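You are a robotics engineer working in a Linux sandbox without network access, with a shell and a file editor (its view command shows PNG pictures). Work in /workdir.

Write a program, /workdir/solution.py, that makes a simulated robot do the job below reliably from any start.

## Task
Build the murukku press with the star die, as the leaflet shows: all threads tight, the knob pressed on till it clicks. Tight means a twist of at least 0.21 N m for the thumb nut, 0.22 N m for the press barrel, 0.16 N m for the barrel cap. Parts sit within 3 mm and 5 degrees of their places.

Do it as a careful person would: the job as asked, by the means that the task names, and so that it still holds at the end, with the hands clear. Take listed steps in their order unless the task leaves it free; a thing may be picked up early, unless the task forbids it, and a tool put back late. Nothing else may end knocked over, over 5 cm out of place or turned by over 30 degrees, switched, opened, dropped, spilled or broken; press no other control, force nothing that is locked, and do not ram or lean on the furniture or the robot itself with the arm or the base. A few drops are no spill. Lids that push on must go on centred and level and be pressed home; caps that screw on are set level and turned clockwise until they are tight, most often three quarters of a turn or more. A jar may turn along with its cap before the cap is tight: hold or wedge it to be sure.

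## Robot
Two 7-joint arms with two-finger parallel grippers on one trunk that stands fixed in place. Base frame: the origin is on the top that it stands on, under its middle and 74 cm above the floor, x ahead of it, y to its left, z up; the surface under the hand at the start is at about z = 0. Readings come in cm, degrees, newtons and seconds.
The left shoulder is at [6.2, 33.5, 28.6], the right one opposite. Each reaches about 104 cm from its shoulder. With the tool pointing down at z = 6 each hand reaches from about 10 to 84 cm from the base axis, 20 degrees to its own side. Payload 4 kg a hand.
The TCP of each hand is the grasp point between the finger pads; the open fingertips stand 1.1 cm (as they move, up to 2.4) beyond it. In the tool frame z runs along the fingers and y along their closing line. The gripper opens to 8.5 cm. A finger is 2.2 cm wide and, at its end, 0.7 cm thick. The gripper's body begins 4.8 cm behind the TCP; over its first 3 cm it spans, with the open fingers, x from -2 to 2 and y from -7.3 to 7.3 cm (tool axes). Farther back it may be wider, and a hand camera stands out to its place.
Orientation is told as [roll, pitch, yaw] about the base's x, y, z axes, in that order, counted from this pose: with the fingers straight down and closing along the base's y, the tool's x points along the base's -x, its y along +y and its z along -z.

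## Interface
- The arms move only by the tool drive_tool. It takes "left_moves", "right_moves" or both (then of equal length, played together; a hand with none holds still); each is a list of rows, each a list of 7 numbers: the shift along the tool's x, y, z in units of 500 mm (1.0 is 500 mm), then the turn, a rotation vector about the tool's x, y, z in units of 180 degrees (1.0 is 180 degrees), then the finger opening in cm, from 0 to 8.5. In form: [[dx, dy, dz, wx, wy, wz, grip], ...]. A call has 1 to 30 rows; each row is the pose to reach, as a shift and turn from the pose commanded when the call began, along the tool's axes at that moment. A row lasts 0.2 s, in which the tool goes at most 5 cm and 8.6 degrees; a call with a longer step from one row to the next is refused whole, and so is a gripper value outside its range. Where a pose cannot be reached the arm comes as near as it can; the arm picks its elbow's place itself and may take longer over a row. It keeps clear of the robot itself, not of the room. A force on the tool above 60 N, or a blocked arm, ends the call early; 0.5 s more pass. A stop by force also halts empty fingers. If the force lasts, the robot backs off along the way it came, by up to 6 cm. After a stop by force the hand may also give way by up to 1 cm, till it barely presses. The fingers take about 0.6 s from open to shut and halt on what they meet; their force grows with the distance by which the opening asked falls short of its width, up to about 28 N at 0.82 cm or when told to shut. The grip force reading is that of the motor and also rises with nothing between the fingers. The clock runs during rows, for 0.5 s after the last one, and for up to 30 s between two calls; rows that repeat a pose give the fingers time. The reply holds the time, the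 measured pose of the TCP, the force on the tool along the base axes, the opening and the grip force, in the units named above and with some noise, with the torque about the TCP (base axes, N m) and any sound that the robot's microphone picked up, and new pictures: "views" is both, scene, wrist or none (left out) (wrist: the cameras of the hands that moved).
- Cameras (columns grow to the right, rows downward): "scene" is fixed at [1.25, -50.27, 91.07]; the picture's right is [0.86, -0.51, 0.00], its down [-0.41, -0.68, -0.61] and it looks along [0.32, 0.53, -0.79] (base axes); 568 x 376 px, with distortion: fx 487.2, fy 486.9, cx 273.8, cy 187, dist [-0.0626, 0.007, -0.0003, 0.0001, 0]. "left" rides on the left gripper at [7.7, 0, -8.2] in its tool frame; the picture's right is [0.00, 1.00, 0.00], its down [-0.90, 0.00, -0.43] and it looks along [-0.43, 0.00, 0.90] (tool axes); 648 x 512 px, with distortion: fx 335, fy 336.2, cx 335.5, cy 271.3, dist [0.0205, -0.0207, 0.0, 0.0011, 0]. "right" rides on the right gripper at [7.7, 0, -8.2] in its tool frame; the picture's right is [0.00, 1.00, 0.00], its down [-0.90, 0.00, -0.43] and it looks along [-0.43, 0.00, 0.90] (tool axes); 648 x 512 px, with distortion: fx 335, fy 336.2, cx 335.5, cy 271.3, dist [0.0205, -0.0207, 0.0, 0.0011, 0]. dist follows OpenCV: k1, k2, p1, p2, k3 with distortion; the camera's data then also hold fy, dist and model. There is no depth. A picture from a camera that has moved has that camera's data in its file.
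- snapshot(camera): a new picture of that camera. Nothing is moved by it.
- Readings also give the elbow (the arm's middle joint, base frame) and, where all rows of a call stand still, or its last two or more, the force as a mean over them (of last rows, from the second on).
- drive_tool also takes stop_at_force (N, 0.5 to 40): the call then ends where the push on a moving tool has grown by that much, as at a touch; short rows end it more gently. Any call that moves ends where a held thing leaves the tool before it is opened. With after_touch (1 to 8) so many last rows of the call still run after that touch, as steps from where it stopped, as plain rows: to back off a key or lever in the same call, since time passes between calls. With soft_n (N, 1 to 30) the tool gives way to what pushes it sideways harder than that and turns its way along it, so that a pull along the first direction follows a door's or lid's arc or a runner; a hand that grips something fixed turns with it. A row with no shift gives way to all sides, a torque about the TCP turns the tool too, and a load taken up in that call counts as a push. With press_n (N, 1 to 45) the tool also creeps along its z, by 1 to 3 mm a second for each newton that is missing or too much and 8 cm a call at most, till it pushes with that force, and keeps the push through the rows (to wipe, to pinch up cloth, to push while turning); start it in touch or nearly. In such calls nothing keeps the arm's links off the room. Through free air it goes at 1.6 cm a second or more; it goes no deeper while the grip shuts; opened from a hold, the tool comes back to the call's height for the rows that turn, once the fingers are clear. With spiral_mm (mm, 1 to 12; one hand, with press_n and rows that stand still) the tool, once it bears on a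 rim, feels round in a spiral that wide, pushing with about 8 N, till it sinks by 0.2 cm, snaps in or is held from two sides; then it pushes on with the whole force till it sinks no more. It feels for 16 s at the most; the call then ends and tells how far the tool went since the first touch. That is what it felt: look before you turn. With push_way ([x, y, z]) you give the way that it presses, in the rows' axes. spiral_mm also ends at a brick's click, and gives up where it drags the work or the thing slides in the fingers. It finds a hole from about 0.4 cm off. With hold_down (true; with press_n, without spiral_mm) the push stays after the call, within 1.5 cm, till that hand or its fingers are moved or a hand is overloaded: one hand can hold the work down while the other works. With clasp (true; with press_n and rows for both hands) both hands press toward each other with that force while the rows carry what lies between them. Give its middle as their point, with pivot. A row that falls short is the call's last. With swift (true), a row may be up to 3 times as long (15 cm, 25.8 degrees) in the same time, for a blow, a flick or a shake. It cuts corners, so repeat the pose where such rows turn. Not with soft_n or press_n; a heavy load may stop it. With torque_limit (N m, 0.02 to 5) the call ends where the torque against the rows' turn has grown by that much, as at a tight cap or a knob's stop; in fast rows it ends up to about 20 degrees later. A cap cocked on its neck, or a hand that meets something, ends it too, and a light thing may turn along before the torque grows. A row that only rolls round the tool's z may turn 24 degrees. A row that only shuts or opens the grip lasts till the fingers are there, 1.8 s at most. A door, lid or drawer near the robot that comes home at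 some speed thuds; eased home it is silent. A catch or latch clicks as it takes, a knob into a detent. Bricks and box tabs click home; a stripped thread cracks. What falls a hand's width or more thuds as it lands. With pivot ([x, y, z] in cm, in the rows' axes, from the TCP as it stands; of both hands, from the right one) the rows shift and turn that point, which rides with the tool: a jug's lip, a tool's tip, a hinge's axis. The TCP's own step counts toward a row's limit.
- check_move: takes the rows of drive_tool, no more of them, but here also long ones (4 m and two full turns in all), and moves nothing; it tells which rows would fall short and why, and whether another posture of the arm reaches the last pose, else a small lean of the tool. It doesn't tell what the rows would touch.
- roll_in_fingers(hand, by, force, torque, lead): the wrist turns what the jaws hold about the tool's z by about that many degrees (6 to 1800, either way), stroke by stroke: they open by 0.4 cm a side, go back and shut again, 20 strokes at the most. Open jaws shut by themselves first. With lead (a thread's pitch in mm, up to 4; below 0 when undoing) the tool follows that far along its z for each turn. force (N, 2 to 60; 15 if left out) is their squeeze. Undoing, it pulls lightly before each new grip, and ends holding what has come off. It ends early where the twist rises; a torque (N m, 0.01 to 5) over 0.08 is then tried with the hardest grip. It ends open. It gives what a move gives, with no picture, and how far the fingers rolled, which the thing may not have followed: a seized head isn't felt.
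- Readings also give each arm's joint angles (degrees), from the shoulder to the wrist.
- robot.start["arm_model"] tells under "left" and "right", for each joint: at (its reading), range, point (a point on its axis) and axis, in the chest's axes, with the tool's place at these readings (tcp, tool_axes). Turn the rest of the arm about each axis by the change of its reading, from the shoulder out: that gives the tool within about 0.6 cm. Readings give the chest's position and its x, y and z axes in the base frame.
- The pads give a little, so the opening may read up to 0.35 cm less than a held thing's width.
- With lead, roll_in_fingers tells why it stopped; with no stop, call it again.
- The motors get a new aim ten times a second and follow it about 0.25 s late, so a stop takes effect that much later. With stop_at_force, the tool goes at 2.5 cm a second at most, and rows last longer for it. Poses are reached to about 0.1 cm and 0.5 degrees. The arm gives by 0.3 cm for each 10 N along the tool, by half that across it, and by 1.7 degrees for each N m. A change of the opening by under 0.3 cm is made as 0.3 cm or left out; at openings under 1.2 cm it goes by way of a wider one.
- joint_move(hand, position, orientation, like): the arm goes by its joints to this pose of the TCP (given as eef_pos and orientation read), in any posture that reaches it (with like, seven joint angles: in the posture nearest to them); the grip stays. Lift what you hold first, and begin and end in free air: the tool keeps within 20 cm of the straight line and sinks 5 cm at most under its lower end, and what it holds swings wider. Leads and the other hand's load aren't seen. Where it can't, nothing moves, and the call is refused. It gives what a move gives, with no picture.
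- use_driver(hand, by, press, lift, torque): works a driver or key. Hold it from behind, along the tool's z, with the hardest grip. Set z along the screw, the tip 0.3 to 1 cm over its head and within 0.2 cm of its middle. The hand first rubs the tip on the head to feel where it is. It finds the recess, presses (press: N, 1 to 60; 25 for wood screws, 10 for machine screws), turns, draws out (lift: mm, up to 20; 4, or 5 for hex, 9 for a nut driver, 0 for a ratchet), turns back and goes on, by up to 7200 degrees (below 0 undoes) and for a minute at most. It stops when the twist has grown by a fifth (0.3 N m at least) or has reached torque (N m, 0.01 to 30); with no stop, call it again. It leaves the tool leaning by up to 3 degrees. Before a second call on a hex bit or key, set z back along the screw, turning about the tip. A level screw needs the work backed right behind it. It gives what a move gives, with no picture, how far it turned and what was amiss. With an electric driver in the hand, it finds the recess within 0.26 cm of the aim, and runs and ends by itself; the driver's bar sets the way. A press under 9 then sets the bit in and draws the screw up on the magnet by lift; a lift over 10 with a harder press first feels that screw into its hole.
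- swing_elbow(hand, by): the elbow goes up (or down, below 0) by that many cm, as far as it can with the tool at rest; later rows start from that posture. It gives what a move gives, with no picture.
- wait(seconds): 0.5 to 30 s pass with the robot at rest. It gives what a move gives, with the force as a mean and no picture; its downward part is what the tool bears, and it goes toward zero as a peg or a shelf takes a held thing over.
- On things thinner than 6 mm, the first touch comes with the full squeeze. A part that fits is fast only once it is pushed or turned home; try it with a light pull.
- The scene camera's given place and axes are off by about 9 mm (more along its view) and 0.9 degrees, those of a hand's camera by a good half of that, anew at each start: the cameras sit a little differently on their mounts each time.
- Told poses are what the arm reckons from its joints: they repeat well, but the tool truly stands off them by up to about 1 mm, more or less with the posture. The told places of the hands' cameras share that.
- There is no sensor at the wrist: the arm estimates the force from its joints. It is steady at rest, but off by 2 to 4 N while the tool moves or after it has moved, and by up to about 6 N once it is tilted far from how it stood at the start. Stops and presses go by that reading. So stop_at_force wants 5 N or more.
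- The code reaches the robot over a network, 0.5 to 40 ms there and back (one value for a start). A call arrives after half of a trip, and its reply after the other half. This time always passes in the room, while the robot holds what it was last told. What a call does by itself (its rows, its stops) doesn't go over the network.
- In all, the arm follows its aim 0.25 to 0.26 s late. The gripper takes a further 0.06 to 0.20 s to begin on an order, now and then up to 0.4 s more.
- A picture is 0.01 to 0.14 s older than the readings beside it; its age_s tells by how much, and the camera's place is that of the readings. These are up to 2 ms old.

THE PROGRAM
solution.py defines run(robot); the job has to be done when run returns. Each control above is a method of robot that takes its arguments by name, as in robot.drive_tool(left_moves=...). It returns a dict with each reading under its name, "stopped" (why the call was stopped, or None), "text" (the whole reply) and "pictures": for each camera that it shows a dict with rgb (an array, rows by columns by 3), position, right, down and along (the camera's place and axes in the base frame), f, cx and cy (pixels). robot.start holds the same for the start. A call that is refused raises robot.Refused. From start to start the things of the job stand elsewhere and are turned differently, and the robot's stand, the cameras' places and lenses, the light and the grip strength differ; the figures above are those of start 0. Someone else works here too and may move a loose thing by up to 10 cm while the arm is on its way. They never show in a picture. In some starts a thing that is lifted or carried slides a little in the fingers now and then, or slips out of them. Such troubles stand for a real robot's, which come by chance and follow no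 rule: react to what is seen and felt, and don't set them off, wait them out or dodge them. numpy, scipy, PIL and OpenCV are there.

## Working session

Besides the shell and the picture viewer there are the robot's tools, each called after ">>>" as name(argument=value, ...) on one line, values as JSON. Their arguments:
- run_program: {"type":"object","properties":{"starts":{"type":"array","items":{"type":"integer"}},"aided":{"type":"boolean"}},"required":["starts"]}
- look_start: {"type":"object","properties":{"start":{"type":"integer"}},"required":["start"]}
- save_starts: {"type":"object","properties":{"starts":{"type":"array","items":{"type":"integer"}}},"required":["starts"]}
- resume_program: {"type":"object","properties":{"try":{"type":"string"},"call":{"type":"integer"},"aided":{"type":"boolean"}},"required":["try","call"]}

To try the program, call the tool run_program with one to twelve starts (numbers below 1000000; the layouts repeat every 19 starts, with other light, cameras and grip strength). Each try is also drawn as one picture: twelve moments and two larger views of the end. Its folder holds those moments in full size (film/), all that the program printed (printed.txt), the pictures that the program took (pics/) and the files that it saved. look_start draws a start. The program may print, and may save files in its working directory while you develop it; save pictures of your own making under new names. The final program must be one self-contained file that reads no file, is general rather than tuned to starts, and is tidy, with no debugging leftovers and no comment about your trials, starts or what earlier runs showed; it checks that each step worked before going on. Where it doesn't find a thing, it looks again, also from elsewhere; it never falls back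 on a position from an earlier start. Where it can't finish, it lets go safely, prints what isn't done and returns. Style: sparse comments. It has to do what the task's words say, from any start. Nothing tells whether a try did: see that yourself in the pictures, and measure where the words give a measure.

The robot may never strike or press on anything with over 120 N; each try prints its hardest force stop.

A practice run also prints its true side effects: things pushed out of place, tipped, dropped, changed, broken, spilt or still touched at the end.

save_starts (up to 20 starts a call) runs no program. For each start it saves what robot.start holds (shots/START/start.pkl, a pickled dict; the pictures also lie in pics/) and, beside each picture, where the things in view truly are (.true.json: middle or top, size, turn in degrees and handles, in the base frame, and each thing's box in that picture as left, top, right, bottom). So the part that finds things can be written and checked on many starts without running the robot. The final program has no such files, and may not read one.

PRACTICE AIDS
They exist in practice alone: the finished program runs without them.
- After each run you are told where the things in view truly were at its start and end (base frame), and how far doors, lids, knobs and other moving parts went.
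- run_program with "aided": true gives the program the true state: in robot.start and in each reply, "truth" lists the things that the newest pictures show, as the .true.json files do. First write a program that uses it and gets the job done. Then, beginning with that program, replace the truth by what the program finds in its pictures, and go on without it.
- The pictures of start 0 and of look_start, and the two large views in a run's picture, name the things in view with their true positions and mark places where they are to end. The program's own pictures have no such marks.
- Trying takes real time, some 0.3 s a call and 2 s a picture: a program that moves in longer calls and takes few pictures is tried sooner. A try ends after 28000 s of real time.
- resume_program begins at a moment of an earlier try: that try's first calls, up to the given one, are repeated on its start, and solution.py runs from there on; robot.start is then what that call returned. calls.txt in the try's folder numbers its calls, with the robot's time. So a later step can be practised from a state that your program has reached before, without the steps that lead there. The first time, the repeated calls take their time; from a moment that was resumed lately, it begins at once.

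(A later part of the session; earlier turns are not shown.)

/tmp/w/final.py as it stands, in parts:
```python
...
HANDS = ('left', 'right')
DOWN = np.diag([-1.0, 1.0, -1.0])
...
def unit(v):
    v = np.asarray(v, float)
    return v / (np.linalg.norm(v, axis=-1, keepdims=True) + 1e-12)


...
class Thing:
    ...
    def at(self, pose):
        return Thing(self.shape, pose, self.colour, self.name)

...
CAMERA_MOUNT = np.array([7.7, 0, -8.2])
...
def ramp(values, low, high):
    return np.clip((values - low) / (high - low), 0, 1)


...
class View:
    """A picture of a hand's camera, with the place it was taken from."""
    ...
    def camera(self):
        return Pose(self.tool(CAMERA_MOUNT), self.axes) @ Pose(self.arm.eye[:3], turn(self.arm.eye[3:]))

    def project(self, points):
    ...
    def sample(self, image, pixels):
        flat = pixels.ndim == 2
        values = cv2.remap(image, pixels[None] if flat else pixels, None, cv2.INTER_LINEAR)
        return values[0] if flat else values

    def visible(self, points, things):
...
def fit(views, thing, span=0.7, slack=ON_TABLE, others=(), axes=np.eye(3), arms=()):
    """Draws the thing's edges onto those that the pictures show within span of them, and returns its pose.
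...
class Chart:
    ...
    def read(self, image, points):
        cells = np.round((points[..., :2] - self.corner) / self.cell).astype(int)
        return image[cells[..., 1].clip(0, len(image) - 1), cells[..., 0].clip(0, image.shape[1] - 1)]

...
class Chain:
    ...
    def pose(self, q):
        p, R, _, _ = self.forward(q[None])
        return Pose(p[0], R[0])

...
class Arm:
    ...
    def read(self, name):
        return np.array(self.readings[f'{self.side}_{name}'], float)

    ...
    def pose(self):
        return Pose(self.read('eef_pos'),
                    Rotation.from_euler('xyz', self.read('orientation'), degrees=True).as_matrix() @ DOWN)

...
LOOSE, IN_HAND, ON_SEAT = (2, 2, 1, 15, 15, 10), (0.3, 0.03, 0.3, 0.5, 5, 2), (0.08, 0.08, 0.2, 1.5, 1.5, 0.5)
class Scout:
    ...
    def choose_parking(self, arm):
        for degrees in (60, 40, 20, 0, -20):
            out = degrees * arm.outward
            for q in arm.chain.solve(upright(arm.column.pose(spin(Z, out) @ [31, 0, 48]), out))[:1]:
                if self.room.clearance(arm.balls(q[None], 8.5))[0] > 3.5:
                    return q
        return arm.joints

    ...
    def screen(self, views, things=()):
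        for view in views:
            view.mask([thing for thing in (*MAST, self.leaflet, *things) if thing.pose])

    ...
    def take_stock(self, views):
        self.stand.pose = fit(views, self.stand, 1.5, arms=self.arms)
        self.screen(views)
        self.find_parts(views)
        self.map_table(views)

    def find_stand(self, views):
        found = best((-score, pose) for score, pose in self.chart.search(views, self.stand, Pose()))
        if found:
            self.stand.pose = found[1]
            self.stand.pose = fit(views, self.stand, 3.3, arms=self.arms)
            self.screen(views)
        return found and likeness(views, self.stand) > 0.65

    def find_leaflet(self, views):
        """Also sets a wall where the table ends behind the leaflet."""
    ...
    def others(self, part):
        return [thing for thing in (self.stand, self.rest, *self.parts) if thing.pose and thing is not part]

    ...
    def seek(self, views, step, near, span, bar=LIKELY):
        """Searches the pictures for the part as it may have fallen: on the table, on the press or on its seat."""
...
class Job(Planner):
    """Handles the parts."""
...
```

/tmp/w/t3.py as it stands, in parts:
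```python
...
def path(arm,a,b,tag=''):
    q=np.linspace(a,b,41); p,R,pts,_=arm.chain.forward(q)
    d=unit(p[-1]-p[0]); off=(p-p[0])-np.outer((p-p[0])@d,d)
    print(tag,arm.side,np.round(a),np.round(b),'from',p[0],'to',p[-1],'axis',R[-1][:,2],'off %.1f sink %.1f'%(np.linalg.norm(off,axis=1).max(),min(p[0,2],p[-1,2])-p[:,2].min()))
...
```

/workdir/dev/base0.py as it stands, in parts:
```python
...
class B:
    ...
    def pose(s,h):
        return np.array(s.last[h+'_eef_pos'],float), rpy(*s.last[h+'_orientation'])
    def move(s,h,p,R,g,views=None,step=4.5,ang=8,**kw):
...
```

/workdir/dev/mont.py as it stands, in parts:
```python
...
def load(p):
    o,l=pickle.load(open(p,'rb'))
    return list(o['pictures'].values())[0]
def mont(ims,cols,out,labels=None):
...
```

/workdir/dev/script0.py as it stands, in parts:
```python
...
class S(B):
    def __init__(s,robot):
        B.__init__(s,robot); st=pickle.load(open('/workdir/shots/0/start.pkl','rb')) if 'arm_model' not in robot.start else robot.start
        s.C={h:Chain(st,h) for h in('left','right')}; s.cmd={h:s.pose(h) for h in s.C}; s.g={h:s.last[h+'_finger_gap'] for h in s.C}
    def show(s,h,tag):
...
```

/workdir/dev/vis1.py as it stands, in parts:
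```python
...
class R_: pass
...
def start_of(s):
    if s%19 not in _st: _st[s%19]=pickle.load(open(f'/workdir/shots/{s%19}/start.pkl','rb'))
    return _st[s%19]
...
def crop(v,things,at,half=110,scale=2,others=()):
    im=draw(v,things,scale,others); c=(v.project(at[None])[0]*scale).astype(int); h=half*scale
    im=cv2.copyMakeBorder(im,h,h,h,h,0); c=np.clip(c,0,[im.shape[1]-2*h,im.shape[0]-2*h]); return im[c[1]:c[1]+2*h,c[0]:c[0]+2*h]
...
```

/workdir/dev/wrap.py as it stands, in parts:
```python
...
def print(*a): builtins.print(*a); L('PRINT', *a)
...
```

```bash
cd /workdir; ls runs/038_start115 runs/038_start115/pics | head -30; ls runs/038_start115/pics | wc -l; grep -n "left the tool\|snapshot" runs/038_start115/calls.txt | tail -150 | cut -c1-100 | awk 'NR%1==0' | tr '\n' ';' | cut -c1-6000
```

```text
runs/038_start115:
calls.txt
film
film.png
pics
printed.txt
solution.py

runs/038_start115/pics:
000_left.json
000_left.png
000_right.json
000_right.png
000_scene.json
000_scene.png
005_right.json
005_right.png
009_right.json
009_right.png
013_right.json
013_right.png
020_left.json
020_left.png
024_left.json
024_left.png
028_left.json
028_left.png
035_left.json
035_left.png
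039_left.json
250
4:4 5.4 s snapshot;7:7 11.9 s snapshot;10:10 18.9 s snapshot;15:15 38.9 s snapshot;18:18 45.5 s snapshot;21:21 52.5 s snapshot;26:26 67.8 s snapshot;29:29 74.2 s snapshot;32:32 80.5 s snapshot;40:40 96.8 s snapshot;43:43 103.9 s snapshot;46:46 110.2 s snapshot;49:49 138.6 s snapshot;53:53 145.1 s snapshot;61:61 159.2 s snapshot;70:70 171.1 s snapshot;74:74 178.0 s snapshot;81:81 192.4 s snapshot;88:88 204.8 s snapshot;91:91 211.3 s snapshot;95:95 216.9 s snapshot;102:102 224.7 s snapshot;123:123 453.3 s snapshot;126:126 459.7 s snapshot;130:130 465.4 s snapshot;140:140 481.3 s snapshot;143:143 487.7 s snapshot;146:146 494.1 s snapshot;149:149 506.9 s snapshot;153:153 512.6 s snapshot;158:158 521.1 s snapshot;162:162 526.8 s snapshot;175:175 556.5 s snapshot;197:197 598.2 s snapshot;218:218 804.2 s snapshot;221:221 809.3 s snapshot;225:225 814.7 s snapshot;231:231 822.5 s snapshot;238:238 830.0 s snapshot;241:241 841.6 s snapshot;245:245 847.6 s snapshot;260:260 876.7 s snapshot;282:282 922.1 s snapshot;297:297 1038.7 s snapshot;300:300 1044.2 s snapshot;304:304 1050.3 s snapshot;311:311 1061.3 s snapshot;318:318 1074.2 s snapshot;321:321 1081.6 s snapshot;325:325 1087.5 s snapshot;332:332 1100.8 s snapshot;341:341 1120.9 s snapshot;351:351 1135.6 s snapshot;363:363 1159.0 s snapshot;366:366 1165.5 s snapshot;369:369 1171.8 s snapshot;373:373 1185.0 s snapshot;376:376 1191.5 s snapshot;379:379 1198.5 s snapshot;385:385 1212.3 s snapshot;388:388 1218.8 s snapshot;391:391 1225.8 s snapshot;394:394 1246.1 s snapshot;397:397 1252.5 s snapshot;400:400 1263.4 s snapshot;403:403 1277.2 s snapshot;406:406 1283.7 s snapshot;409:409 1290.7 s snapshot;415:415 1304.5 s snapshot;418:418 1311.0 s snapshot;421:421 1318.0 s snapshot;425:425 1339.3 s snapshot;428:428 1345.7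 s snapshot;431:431 1352.1 s snapshot;435:435 1364.0 s snapshot;438:438 1370.5 s snapshot;441:441 1377.5 s snapshot;447:447 1391.3 s snapshot;450:450 1397.8 s snapshot;453:453 1404.8 s snapshot;456:456 1426.3 s snapshot;459:459 1437.3 s snapshot;462:462 1443.8 s snapshot;465:465 1457.2 s snapshot;468:468 1463.8 s snapshot;471:471 1470.7 s snapshot;477:477 1484.6 s snapshot;480:480 1491.1 s snapshot;483:483 1498.1 s snapshot;488:488 1536.8 s snapshot;493:493 1542.6 s snapshot;496:496 1549.0 s snapshot;499:499 1555.4 s snapshot;502:502 1576.2 s snapshot;507:507 1582.9 s snapshot;510:510 1589.3 s snapshot;513:513 1595.7 s snapshot;516:516 1613.3 s snapshot;521:521 1619.5 s snapshot;524:524 1625.9 s snapshot;527:527 1636.8 s snapshot;530:530 1653.0 s snapshot;535:535 1659.4 s snapshot;538:538 1665.8 s snapshot;546:546 1680.2 s snapshot;549:549 1695.1 s snapshot;554:554 1701.8 s snapshot;557:557 1710.5 s snapshot;560:560 1723.7 s snapshot;563:563 1740.2 s snapshot;568:568 1747.2 s snapshot;571:571 1753.7 s snapshot;574:574 1760.1 s snapshot;577:577 1779.0 s snapshot;582:582 1790.8 s snapshot;585:585 1797.2 s snapshot;588:588 1803.6 s snapshot;598:598 1832.4 s snapshot;608:608 1850.9 s snapshot;611:611 1859.6 s snapshot;614:614 1872.8 s snapshot;617:617 1887.1 s snapshot;
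```

View /workdir/runs/038_start115/film.png

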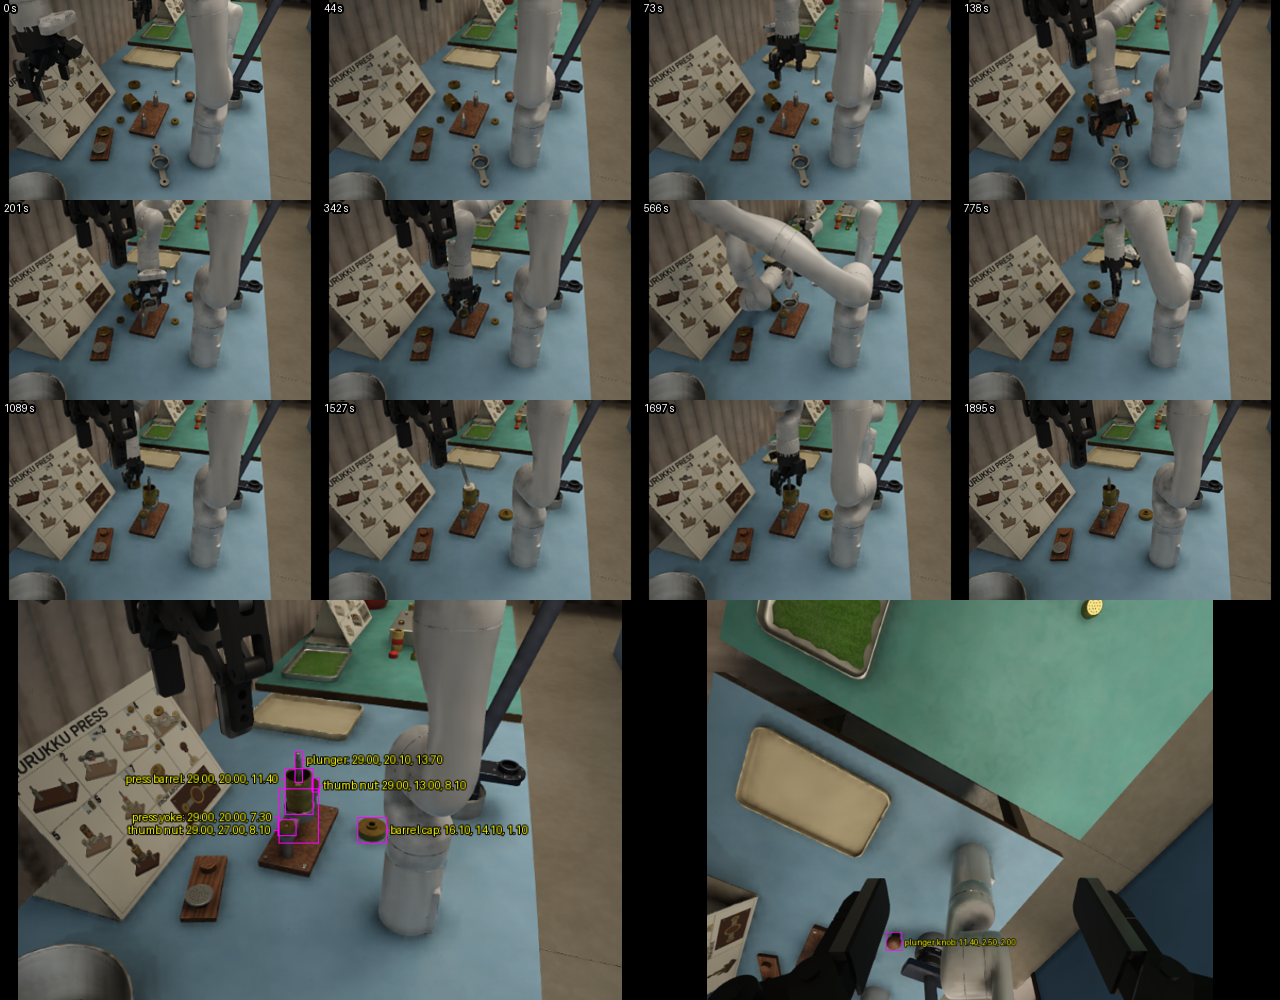

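```bash
cd /workdir; sed -n '338,368p;484,490p;526,560p' runs/038_start115/calls.txt | cut -c1-200; ls runs/038_start115/pics | grep png | tr '\n' ' '; cat runs/038_start115/pics/005_right.json | head -50; cat dev/mont.py
```

```text
338 1118.6 s joint_move
339 1119.9 s joint_move
340 1120.9 s wait
341 1120.9 s snapshot
342 1122.0 s drive_tool
343 1125.1 s drive_tool
344 1125.9 s drive_tool
345 1126.8 s drive_tool
346 1128.5 s drive_tool
347 1129.4 s drive_tool
348 1132.0 s joint_move
349 1134.6 s joint_move
350 1135.6 s wait
351 1135.6 s snapshot
352 1136.4 s drive_tool
353 1141.0 s drive_tool
354 1142.3 s drive_tool
355 1146.8 s drive_tool
356 1148.8 s wait
357 1150.7 s joint_move
358 1151.8 s drive_tool
359 1153.6 s drive_tool
360 1154.9 s drive_tool
361 1158.0 s joint_move
362 1159.0 s wait
363 1159.0 s snapshot
364 1164.4 s joint_move
365 1165.5 s wait
366 1165.5 s snapshot
367 1170.8 s joint_move
368 1171.8 s wait
484 1527.2 s joint_move
485 1531.5 s joint_move
486 1535.8 s joint_move
487 1536.8 s wait
488 1536.8 s snapshot
489 1537.7 s drive_tool
490 1539.4 s drive_tool
526 1636.8 s wait
527 1636.8 s snapshot
528 1652.0 s joint_move
529 1653.0 s wait
530 1653.0 s snapshot
531 1653.9 s drive_tool
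532 1655.5 s drive_tool
533 1658.3 s joint_move
534 1659.3 s wait
535 1659.4 s snapshot
536 1664.8 s joint_move
537 1665.8 s wait
538 1665.8 s snapshot
539 1668.0 s joint_move
540 1670.3 s joint_move
541 1672.5 s joint_move
542 1674.7 s joint_move
543 1677.0 s joint_move
544 1679.2 s joint_move
545 1680.2 s wait
546 1680.2 s snapshot
547 1694.0 s joint_move
548 1695.1 s wait
549 1695.1 s snapshot
550 1696.0 s drive_tool
551 1697.4 s drive_tool
552 1700.8 s joint_move
553 1701.8 s wait
554 1701.8 s snapshot
555 1709.5 s joint_move
556 1710.5 s wait
557 1710.5 s snapshot
558 1722.6 s joint_move
559 1723.6 s wait
560 1723.7 s snapshot
000_left.png 000_right.png 000_scene.png 005_right.png 009_right.png 013_right.png 020_left.png 024_left.png 028_left.png 035_left.png 039_left.png 043_left.png 053_right.png 057_right.png 061_right.png 065_right.png 070_right.png 079_right.png 089_right.png 094_right.png 102_right.png 110_right.png 114_right.png 118_right.png 126_right.png 151_right.png 154_right.png 158_right.png 169_right.png 172_right.png 175_right.png 179_right.png 183_right.png 188_right.png 192_right.png 206_right.png 230_left.png 254_left.png 257_left.png 261_left.png 268_left.png 275_left.png 278_left.png 282_left.png 299_left.png 322_right.png 339_right.png 342_right.png 346_right.png 353_right.png 360_right.png 363_right.png 367_right.png 375_right.png 384_right.png 394_right.png 407_right.png 410_right.png 413_right.png 417_right.png 420_right.png 423_right.png 430_left.png 433_left.png 436_left.png 439_left.png 442_left.png 445_left.png 449_left.png 452_left.png 455_left.png 461_right.png 464_right.png 467_right.png 471_right.png 475_right.png 478_right.png 482_right.png 485_right.png 488_right.png 494_left.png 497_left.png 500_left.png 504_left.png 507_left.png 510_left.png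 513_left.png 516_left.png 519_left.png 525_right.png 528_right.png 531_right.png 537_right.png 542_right.png 545_right.png 548_right.png 551_right.png 556_right.png 559_right.png 562_right.png 566_right.png 571_right.png 574_right.png 577_right.png 580_right.png 585_right.png 588_right.png 596_left.png 599_left.png 605_left.png 608_left.png 611_left.png 614_left.png 619_left.png 622_left.png 625_left.png 628_left.png 634_left.png 637_left.png 640_left.png 650_right.png 660_left.png 663_left.png 666_left.png 670_left.png {"position": [38.01, -18.29, 53.29], "right": [1.0, 0.0015, -0.0033], "down": [0.0027, -0.9032, 0.4292], "along": [-0.0023, -0.4292, -0.9032], "f": 335.0, "cx": 335.5, "cy": 271.3, "fy": 336.2, "dist": [0.0205, -0.0207, 0.0, 0.0011, 0], "model": "radial", "age_s": 0.023}import cv2,pickle,numpy as np,sys,glob
def load(p):
    o,l=pickle.load(open(p,'rb'))
    return list(o['pictures'].values())[0]
def mont(ims,cols,out,labels=None):
    h=max(i.shape[0] for i in ims); w=max(i.shape[1] for i in ims)
    t=[]
    for k,i in enumerate(ims):
        c=np.zeros((h,w,3),np.uint8); c[:i.shape[0],:i.shape[1]]=i
        if labels: cv2.putText(c,str(labels[k]),(4,16),0,0.55,(0,255,255),1,cv2.LINE_AA)
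        t.append(c)
    while len(t)%cols: t.append(t[0]*0)
    cv2.imwrite(out,np.vstack([np.hstack(t[i:i+cols]) for i in range(0,len(t),cols)]),[cv2.IMWRITE_JPEG_QUALITY,92])
```

```bash
cd /workdir; python3 - <<'EOF'
import sys; sys.path.insert(0,'dev')
from mont import *
ns=['394_right','407_right','410_right','413_right','417_right','467_right','537_right','542_right','545_right','556_right','559_right','571_right']
ims=[cv2.resize(cv2.imread(f'runs/038_start115/pics/{n}.png'),None,fx=.66,fy=.66,interpolation=cv2.INTER_AREA) for n in ns]
mont(ims,4,'my/a.jpg',ns)
EOF
```

```text
(no output)
```

View /workdir/my/a.jpg

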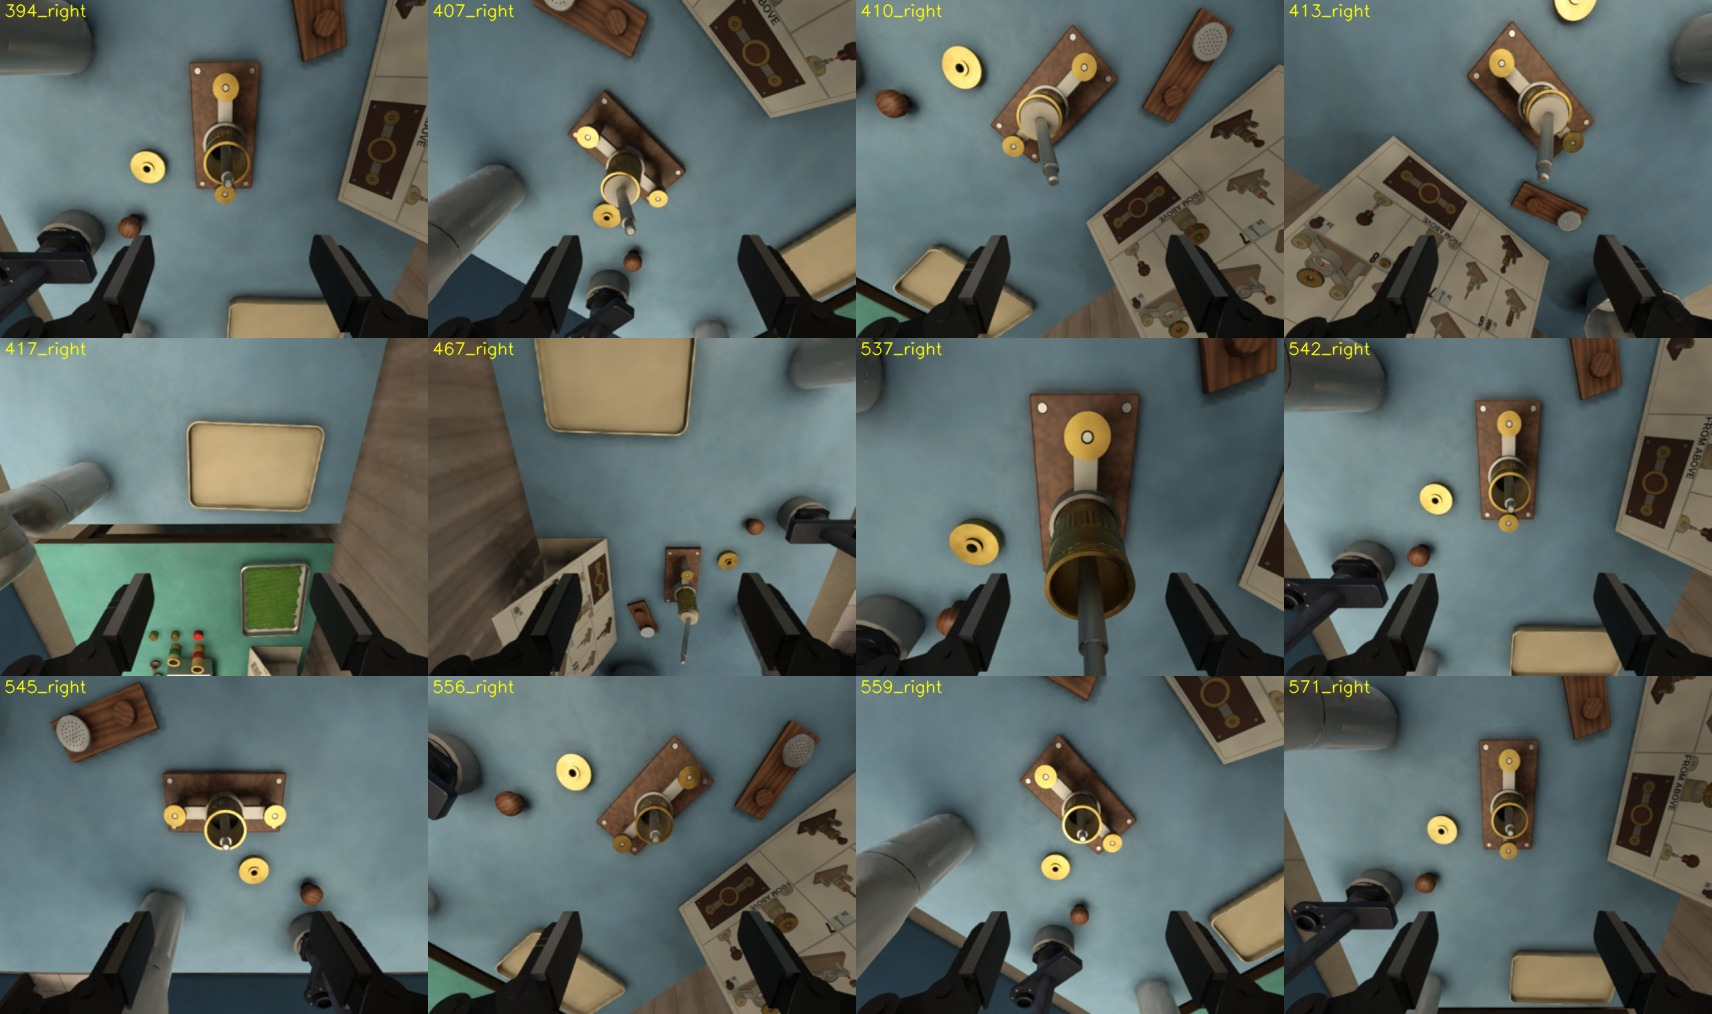

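```bash
cd /workdir; python3 - <<'EOF'
import sys,glob,json,os; sys.path.insert(0,'dev')
from mont import *
fs=sorted(glob.glob('runs/038_start107/pics/*.json'))
for f in fs:
    j=json.load(open(f))
    if j['position'][2]>33: print(os.path.basename(f)[:-5], round(j['position'][2]), end='; ')
EOF
```

```text
000_left 41; 000_right 40; 000_scene 64; 005_left 53; 009_left 53; 013_left 53; 020_right 53; 024_right 53; 028_right 53; 191_left 39; 194_left 39; 198_left 39; 208_left 37; 211_left 37; 215_left 37; 284_left 36; 291_left 34; 309_left 39; 312_left 39; 315_left 39; 348_left 36; 406_right 39; 409_right 39; 412_right 39; 475_left 37; 482_left 34; 515_left 37; 527_left 39; 530_left 39; 533_left 39; 537_left 53; 540_left 53; 543_left 53; 549_right 53; 552_right 53; 555_right 53; 559_right 41; 562_right 41; 565_right 41; 568_right 37; 608_right 39; 611_right 39; 615_right 39; 681_right 37; 688_right 34; 707_right 39; 710_right 39; 713_right 39; 730_right 41; 733_right 41; 736_right 41; 767_right 34; 782_right 35; 796_right 36; 
```

```bash
cd /workdir; python3 - <<'EOF'
import sys; sys.path.insert(0,'dev')
from mont import *
ns=['515_left','527_left','530_left','533_left','559_right','562_right','565_right','568_right']
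ims=[cv2.resize(cv2.imread(f'runs/038_start107/pics/{n}.png'),None,fx=.66,fy=.66,interpolation=cv2.INTER_AREA) for n in ns]
mont(ims,4,'my/a.jpg',ns)
EOF
```

```text
(no output)
```

View /workdir/my/a.jpg

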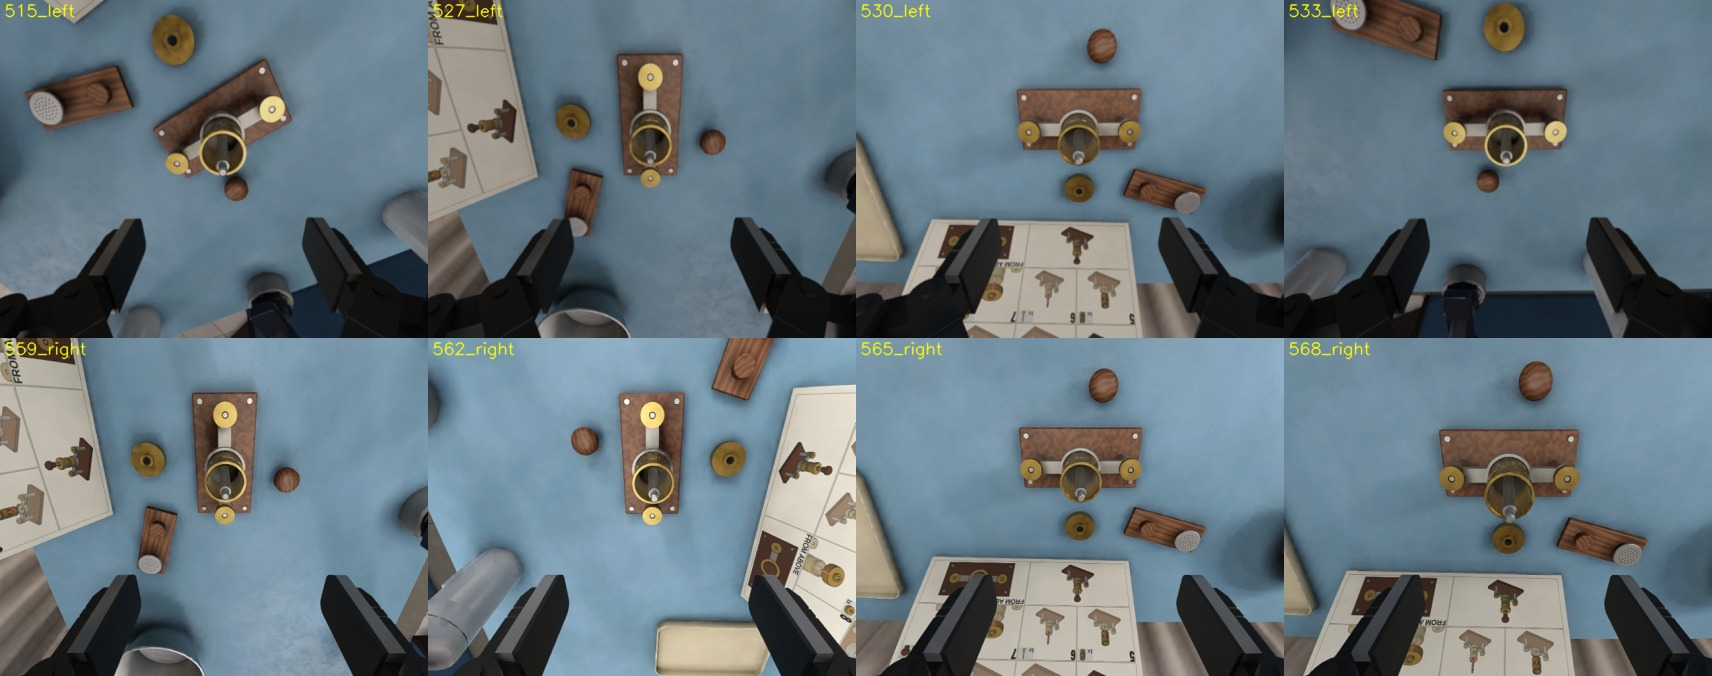

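```bash
cd /workdir; cat dev/vis1.py dev/room.py dev/ev_seek.py; grep -h "confirm plunger" runs/0{21,24,28,33}_*/log.txt | awk '{print $NF}' | sort | tr '\n' ' '
```

```text
import glob,pickle,time,sys,os
exec(''.join(open(f).read() for f in sorted(glob.glob(os.environ.get('SRC','/workdir/src')+'/[a-f]_*.py'))))
sys.path.insert(0,'/workdir/dev'); from mont import mont
np.set_printoptions(precision=2,suppress=True,linewidth=200)
class R_: pass
_st={}
def start_of(s):
    if s%19 not in _st: _st[s%19]=pickle.load(open(f'/workdir/shots/{s%19}/start.pkl','rb'))
    return _st[s%19]
def loadv(run,s,ns):
    """-> job (state of last), views, dicts"""
    r=R_(); r.start=start_of(s); j=Job(r); vs=[]; ds=[]
    for n in ([ns] if isinstance(ns,int) else ns):
        d=pickle.load(open(f'/workdir/runs/{run:03d}_start{s}/v{n:03d}.pkl','rb')); ds.append(d)
        j.readings.update(d['rd']); arm=j.arms[HANDS.index(d['side'])]; arm.eye=d['eye']
        for t,p in zip((j.stand,j.leaflet,j.rest,*j.parts),d['things']): t.pose=p and Pose(*p)
        j.press=[j.stand]+[j.parts[k] for k in d.get('press',range(d['step']))]
        pic=dict(d['pic']); pic['rgb']=cv2.imdecode(pic['rgb'],1)
        if d['hold']: arm.load=j.parts[d['step']]; arm.hold=Pose(*d['hold']); arm.pinch=arm.gap
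        vs.append(j.view(pic,arm))
    return j,vs,ds
def draw(v,things,scale=1,others=()):
    im=cv2.resize(v.picture['rgb'][...,::-1]*(0.6+0.4*(v.sight[...,None]>16)),None,fx=scale,fy=scale,interpolation=cv2.INTER_CUBIC).clip(0,255).astype(np.uint8)
    for t in things:
        f=t.pose and v.edges(t,others,2)
        if f:
            for q in (v.project(f[0])+.5)*scale-.5: cv2.circle(im,tuple(np.round(q).astype(int).tolist()),int(scale>1.5),(0,0,255),-1)
    return im
def crop(v,things,at,half=110,scale=2,others=()):
    im=draw(v,things,scale,others); c=(v.project(at[None])[0]*scale).astype(int); h=half*scale
    im=cv2.copyMakeBorder(im,h,h,h,h,0); c=np.clip(c,0,[im.shape[1]-2*h,im.shape[0]-2*h]); return im[c[1]:c[1]+2*h,c[0]:c[0]+2*h]
NAMES={'press yoke':0,'thumb nut':1,'star die':3,'press barrel':4,'plunger':5,'barrel cap':6,'plunger knob':7}
def true_thing(j,t):
    """only for tilt 0/90/180"""
    p=j.parts[NAMES[t['name']]]; R=spin(Z,t['yaw'])@spin(Y,t['tilt']); return p.at(Pose(np.array(t['centre'])-R@p.shape.middle,R))
def count(run,s): return len(glob.glob(f'/workdir/runs/{run:03d}_start{s}/v*.pkl'))
exec(open('/workdir/dev/vis1.py').read())
def room_of(run,s,n):
    """job with the room as surveyed, in the state of look n"""
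    L=[l.split() for l in open(f'/workdir/runs/{run:03d}_start{s}/log.txt').read().split('\nsurvey')[0].split('\n') if l.startswith('look')]
    j,vs,ds=loadv(run,s,[int(l[1]) for l in L])
    for t in (j.stand,j.leaflet,j.rest,*j.parts): t.pose=None
    first=[v for v,l in zip(vs,L) if l[2]=='sweep']
    for v in vs: v.mask(MAST)
    j.find_stand(first); j.find_leaflet(first)
    for a in j.arms: a.parking=j.choose_parking(a)
    j.take_stock(vs)
    d=pickle.load(open(f'/workdir/runs/{run:03d}_start{s}/v{n:03d}.pkl','rb')); j.readings.update(d['rd'])
    for t,p in zip((j.stand,j.leaflet,j.rest,*j.parts),d['things']): t.pose=p and Pose(*p)
    j.press=[j.stand]+[j.parts[k] for k in d['press']]
    for a in j.arms: a.aim=a.pose
    return j
"""replays every logged seek (near-by stage) of the given runs"""
exec(open('/workdir/dev/vis1.py').read())
import re
from multiprocessing import Pool
cases=[]
for f in sorted(sum([glob.glob(f'/workdir/runs/{r}_start*/log.txt') for r in sys.argv[1:]],[])):
    run,s=int(f[14:17]),int(f[23:-8]); ns=[]; k=0
    for l in open(f):
        if re.match(r'look \d+ peer',l): ns.append(int(l.split()[1]))
        if l.startswith('seek') and ns: 
            k+=1
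            if k<5: cases.append((run,s,ns,l.strip()[5:]))
            ns=[]
def one(c):
    run,s,ns,old=c; j,vs,ds=loadv(run,s,ns); k=ds[0]['step']; st=j.steps[k]; p=st.part; t=time.time()
    near=np.mean([v.tool(Z*27) for v in vs],0); before={x:x.pose for x in j.others(p)}
    tr=[(np.array(t['centre']),t['tilt']) for d in ds for t in d['truth'] or [] if NAMES.get(t['name'])==(1 if k==2 else k)]
    r=j.seek(vs,st,near,25); e=min([np.linalg.norm(c-p.middle) for c,_ in tr],default=-1) if r else None
    moved=[(x.name,(x.pose.p-P.p).round(1).tolist()) for x,P in before.items() if x.pose is not P]
    sc=r and likeness(vs,p,j.others(p))
    if not r or e>.3 or moved or sc<.62: return f"{run} {s} {ns[0]} {p.name} {r} err {e and round(e,1)} {round(sc,2)} truth {tr[:1]} old {old} {moved} {time.time()-t:.0f}s"
with Pool(2) as P:
    R=P.map(one,cases,1); print(len(cases),'cases'); print('\n'.join(filter(None,R)))
0.46 0.55 0.55 0.56 0.57 0.61 0.64 0.65 0.68 0.68 0.69 0.7 0.7 0.71 0.71 0.72 0.72 0.72 0.72 0.73 0.73 0.74 0.74 0.74 0.75 0.75 0.77 0.77 0.77 0.78 0.78 0.78 0.79 0.79 0.79 0.8 0.8 0.8 0.8 0.8 0.8 0.81 0.81 0.81 0.81 0.82 0.82 0.83 0.83 0.84 0.84 0.85 0.85 0.85 0.86 0.86 0.86 0.89 0.89 0.9 0.9 
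```

```bash
cd /workdir; cat > dev/unaided.py <<'EOF'
"""views from an un-aided run's pics/: job_of(run,start,stand_xy,yaw,done) ; uv(j,run,start,names)"""
exec(open('/workdir/dev/vis1.py').read())
import json
CAM=np.array([[0,1,0],[-np.cos(np.radians(25.5)),0,-np.sin(np.radians(25.5))],[-np.sin(np.radians(25.5)),0,np.cos(np.radians(25.5))]]).T
def uv(j,run,s,names):
    out=[]
    for n in names:
        f=glob.glob(f'/workdir/runs/{run:03d}_start{s}/pics/{n:03d}_[lr]*.json')[0]; pic=json.load(open(f)); pic['rgb']=cv2.imread(f[:-4]+'png')[...,::-1].copy()
        side='left' if 'left' in f else 'right'; arm=j.arms[HANDS.index(side)]
        R=Rotation.from_matrix(np.column_stack([pic['right'],pic['down'],pic['along']])).as_matrix()@CAM.T
        j.readings[side+'_eef_pos']=np.array(pic['position'])-R@CAMERA_MOUNT
        j.readings[side+'_orientation']=Rotation.from_matrix(R@DOWN).as_euler('xyz',degrees=True); j.readings[side+'_finger_gap']=8.5
        v=View(pic,arm,np.array([[*each.column.pose.p[:2],z,5] for each in j.arms for z in range(2,33,4)])); j.screen([v]); out.append(v)
    return out
def numbers(run,s): return sorted(int(os.path.basename(f)[:3]) for f in glob.glob(f'/workdir/runs/{run:03d}_start{s}/pics/*.json'))[3:]
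def job_of(run,s,done):
    r=R_(); r.start=start_of(s); j=Job(r); ns=numbers(run,s); vs=uv(j,run,s,ns[:6])
    j.find_stand(vs); j.find_leaflet(vs)
    vs+=[v for v in uv(j,run,s,ns[6:12]) if abs(v.tool.p[2]-21)<.3]
    for a in j.arms: a.parking=j.choose_parking(a)
    j.take_stock(vs)
    for st in j.steps[:done]:
        st.part.pose=st.seat(st.home); st.fastened=st.fastens; j.press.append(st.part)
    return j
def parts_of(views,thing,others):
    edges, coloured, area = [], 0, 1
    skin, normals = thing.pose(thing.shape.cloud + thing.shape.normals * 0.05), thing.shape.normals @ thing.pose.R.T
    for view in views:
        found = view.edges(thing, others, 3)
        if found:
            edges += list(found[3] * ramp(np.abs(found[2]), 2, 0.8))
            facing = (unit(view.camera.p - skin) * normals).sum(1) ** 2 * view.visible(skin, [thing, *others])
            coloured += facing @ view.sample(view.colours[thing.colour], view.project(skin))
            area += facing.sum()
    return round(sum(edges) / (len(edges) + 4),2), round(coloured / area,2), len(edges)
EOF
cat > /tmp/w/t.py <<'EOF'
exec(open('/workdir/dev/unaided.py').read())
ims=[]
for s,groups in ((107,[(527,530,533),(559,562,565)]),(115,[(407,410,413),(439,442,445),(471,475,478),(504,507,510),(542,545,548),(556,559,562)])):
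    j=job_of(38,s,5); st=j.steps[5]; p=st.part; print(s,j.stand.pose.p,[a.eye for a in j.arms])
    j.parts[6].pose=None
    for g in groups:
        vs=uv(j,38,s,g); p.pose=None; t=time.time()
        r=j.seek(vs,st,j.stand.pose.p,25); oth=j.others(p)
        seat=p.at(fit(vs,p.at(st.seat(st.home)),.3,ON_SEAT,oth))
        print(g,r,r and p.middle,r and p.pose.tilt,r and parts_of(vs,p,oth),'seat',parts_of(vs,seat,oth),round(time.time()-t))
        ims.append(crop(vs[0],[p if r else seat],j.stand.pose.p+Z*15,100,2,oth))
mont(ims,4,'/workdir/my/a.jpg')
EOF
export OMP_NUM_THREADS=1 OPENBLAS_NUM_THREADS=1; python3 /tmp/w/t.py
```

```text
107 [38.96 -9.99  0.01] [array([-0.02,  0.07, -0.1 , -0.61, -0.18,  0.4 ]), array([-0.38, -0.36,  1.45,  0.15, -0.08, -0.02])]
(527, 530, 533) True [ 38.99 -10.14  13.61] 0.34225297688329 (np.float64(0.76), np.float64(0.66), 352) seat (np.float64(0.76), np.float64(0.66), 352) 8
(559, 562, 565) True [ 39.03 -10.07  13.66] 0.22176199541446065 (np.float64(0.8), np.float64(0.68), 350) seat (np.float64(0.8), np.float64(0.68), 350) 11
115 [28.98 19.98  0.01] [array([ 0.13, -0.05, -0.76, -0.46,  0.  ,  0.14]), array([-0.59, -0.65, -0.17,  0.11,  0.22,  0.21])]
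(407, 410, 413) False False False False seat (np.float64(0.14), np.float64(0.78), 340) 6
(439, 442, 445) False False False False seat (np.float64(0.31), np.float64(0.92), 356) 6
(471, 475, 478) False False False False seat (np.float64(0.3), np.float64(0.76), 338) 8
(504, 507, 510) False False False False seat (np.float64(0.23), np.float64(0.81), 354) 8
(542, 545, 548) True [28.92 20.06 13.73] 0.4250427209062955 (np.float64(0.8), np.float64(0.4), 349) seat (np.float64(0.8), np.float64(0.4), 349) 7
(556, 559, 562) True [28.93 20.07 13.63] 0.24089307698174078 (np.float64(0.72), np.float64(0.39), 348) seat (np.float64(0.72), np.float64(0.39), 348) 6
```

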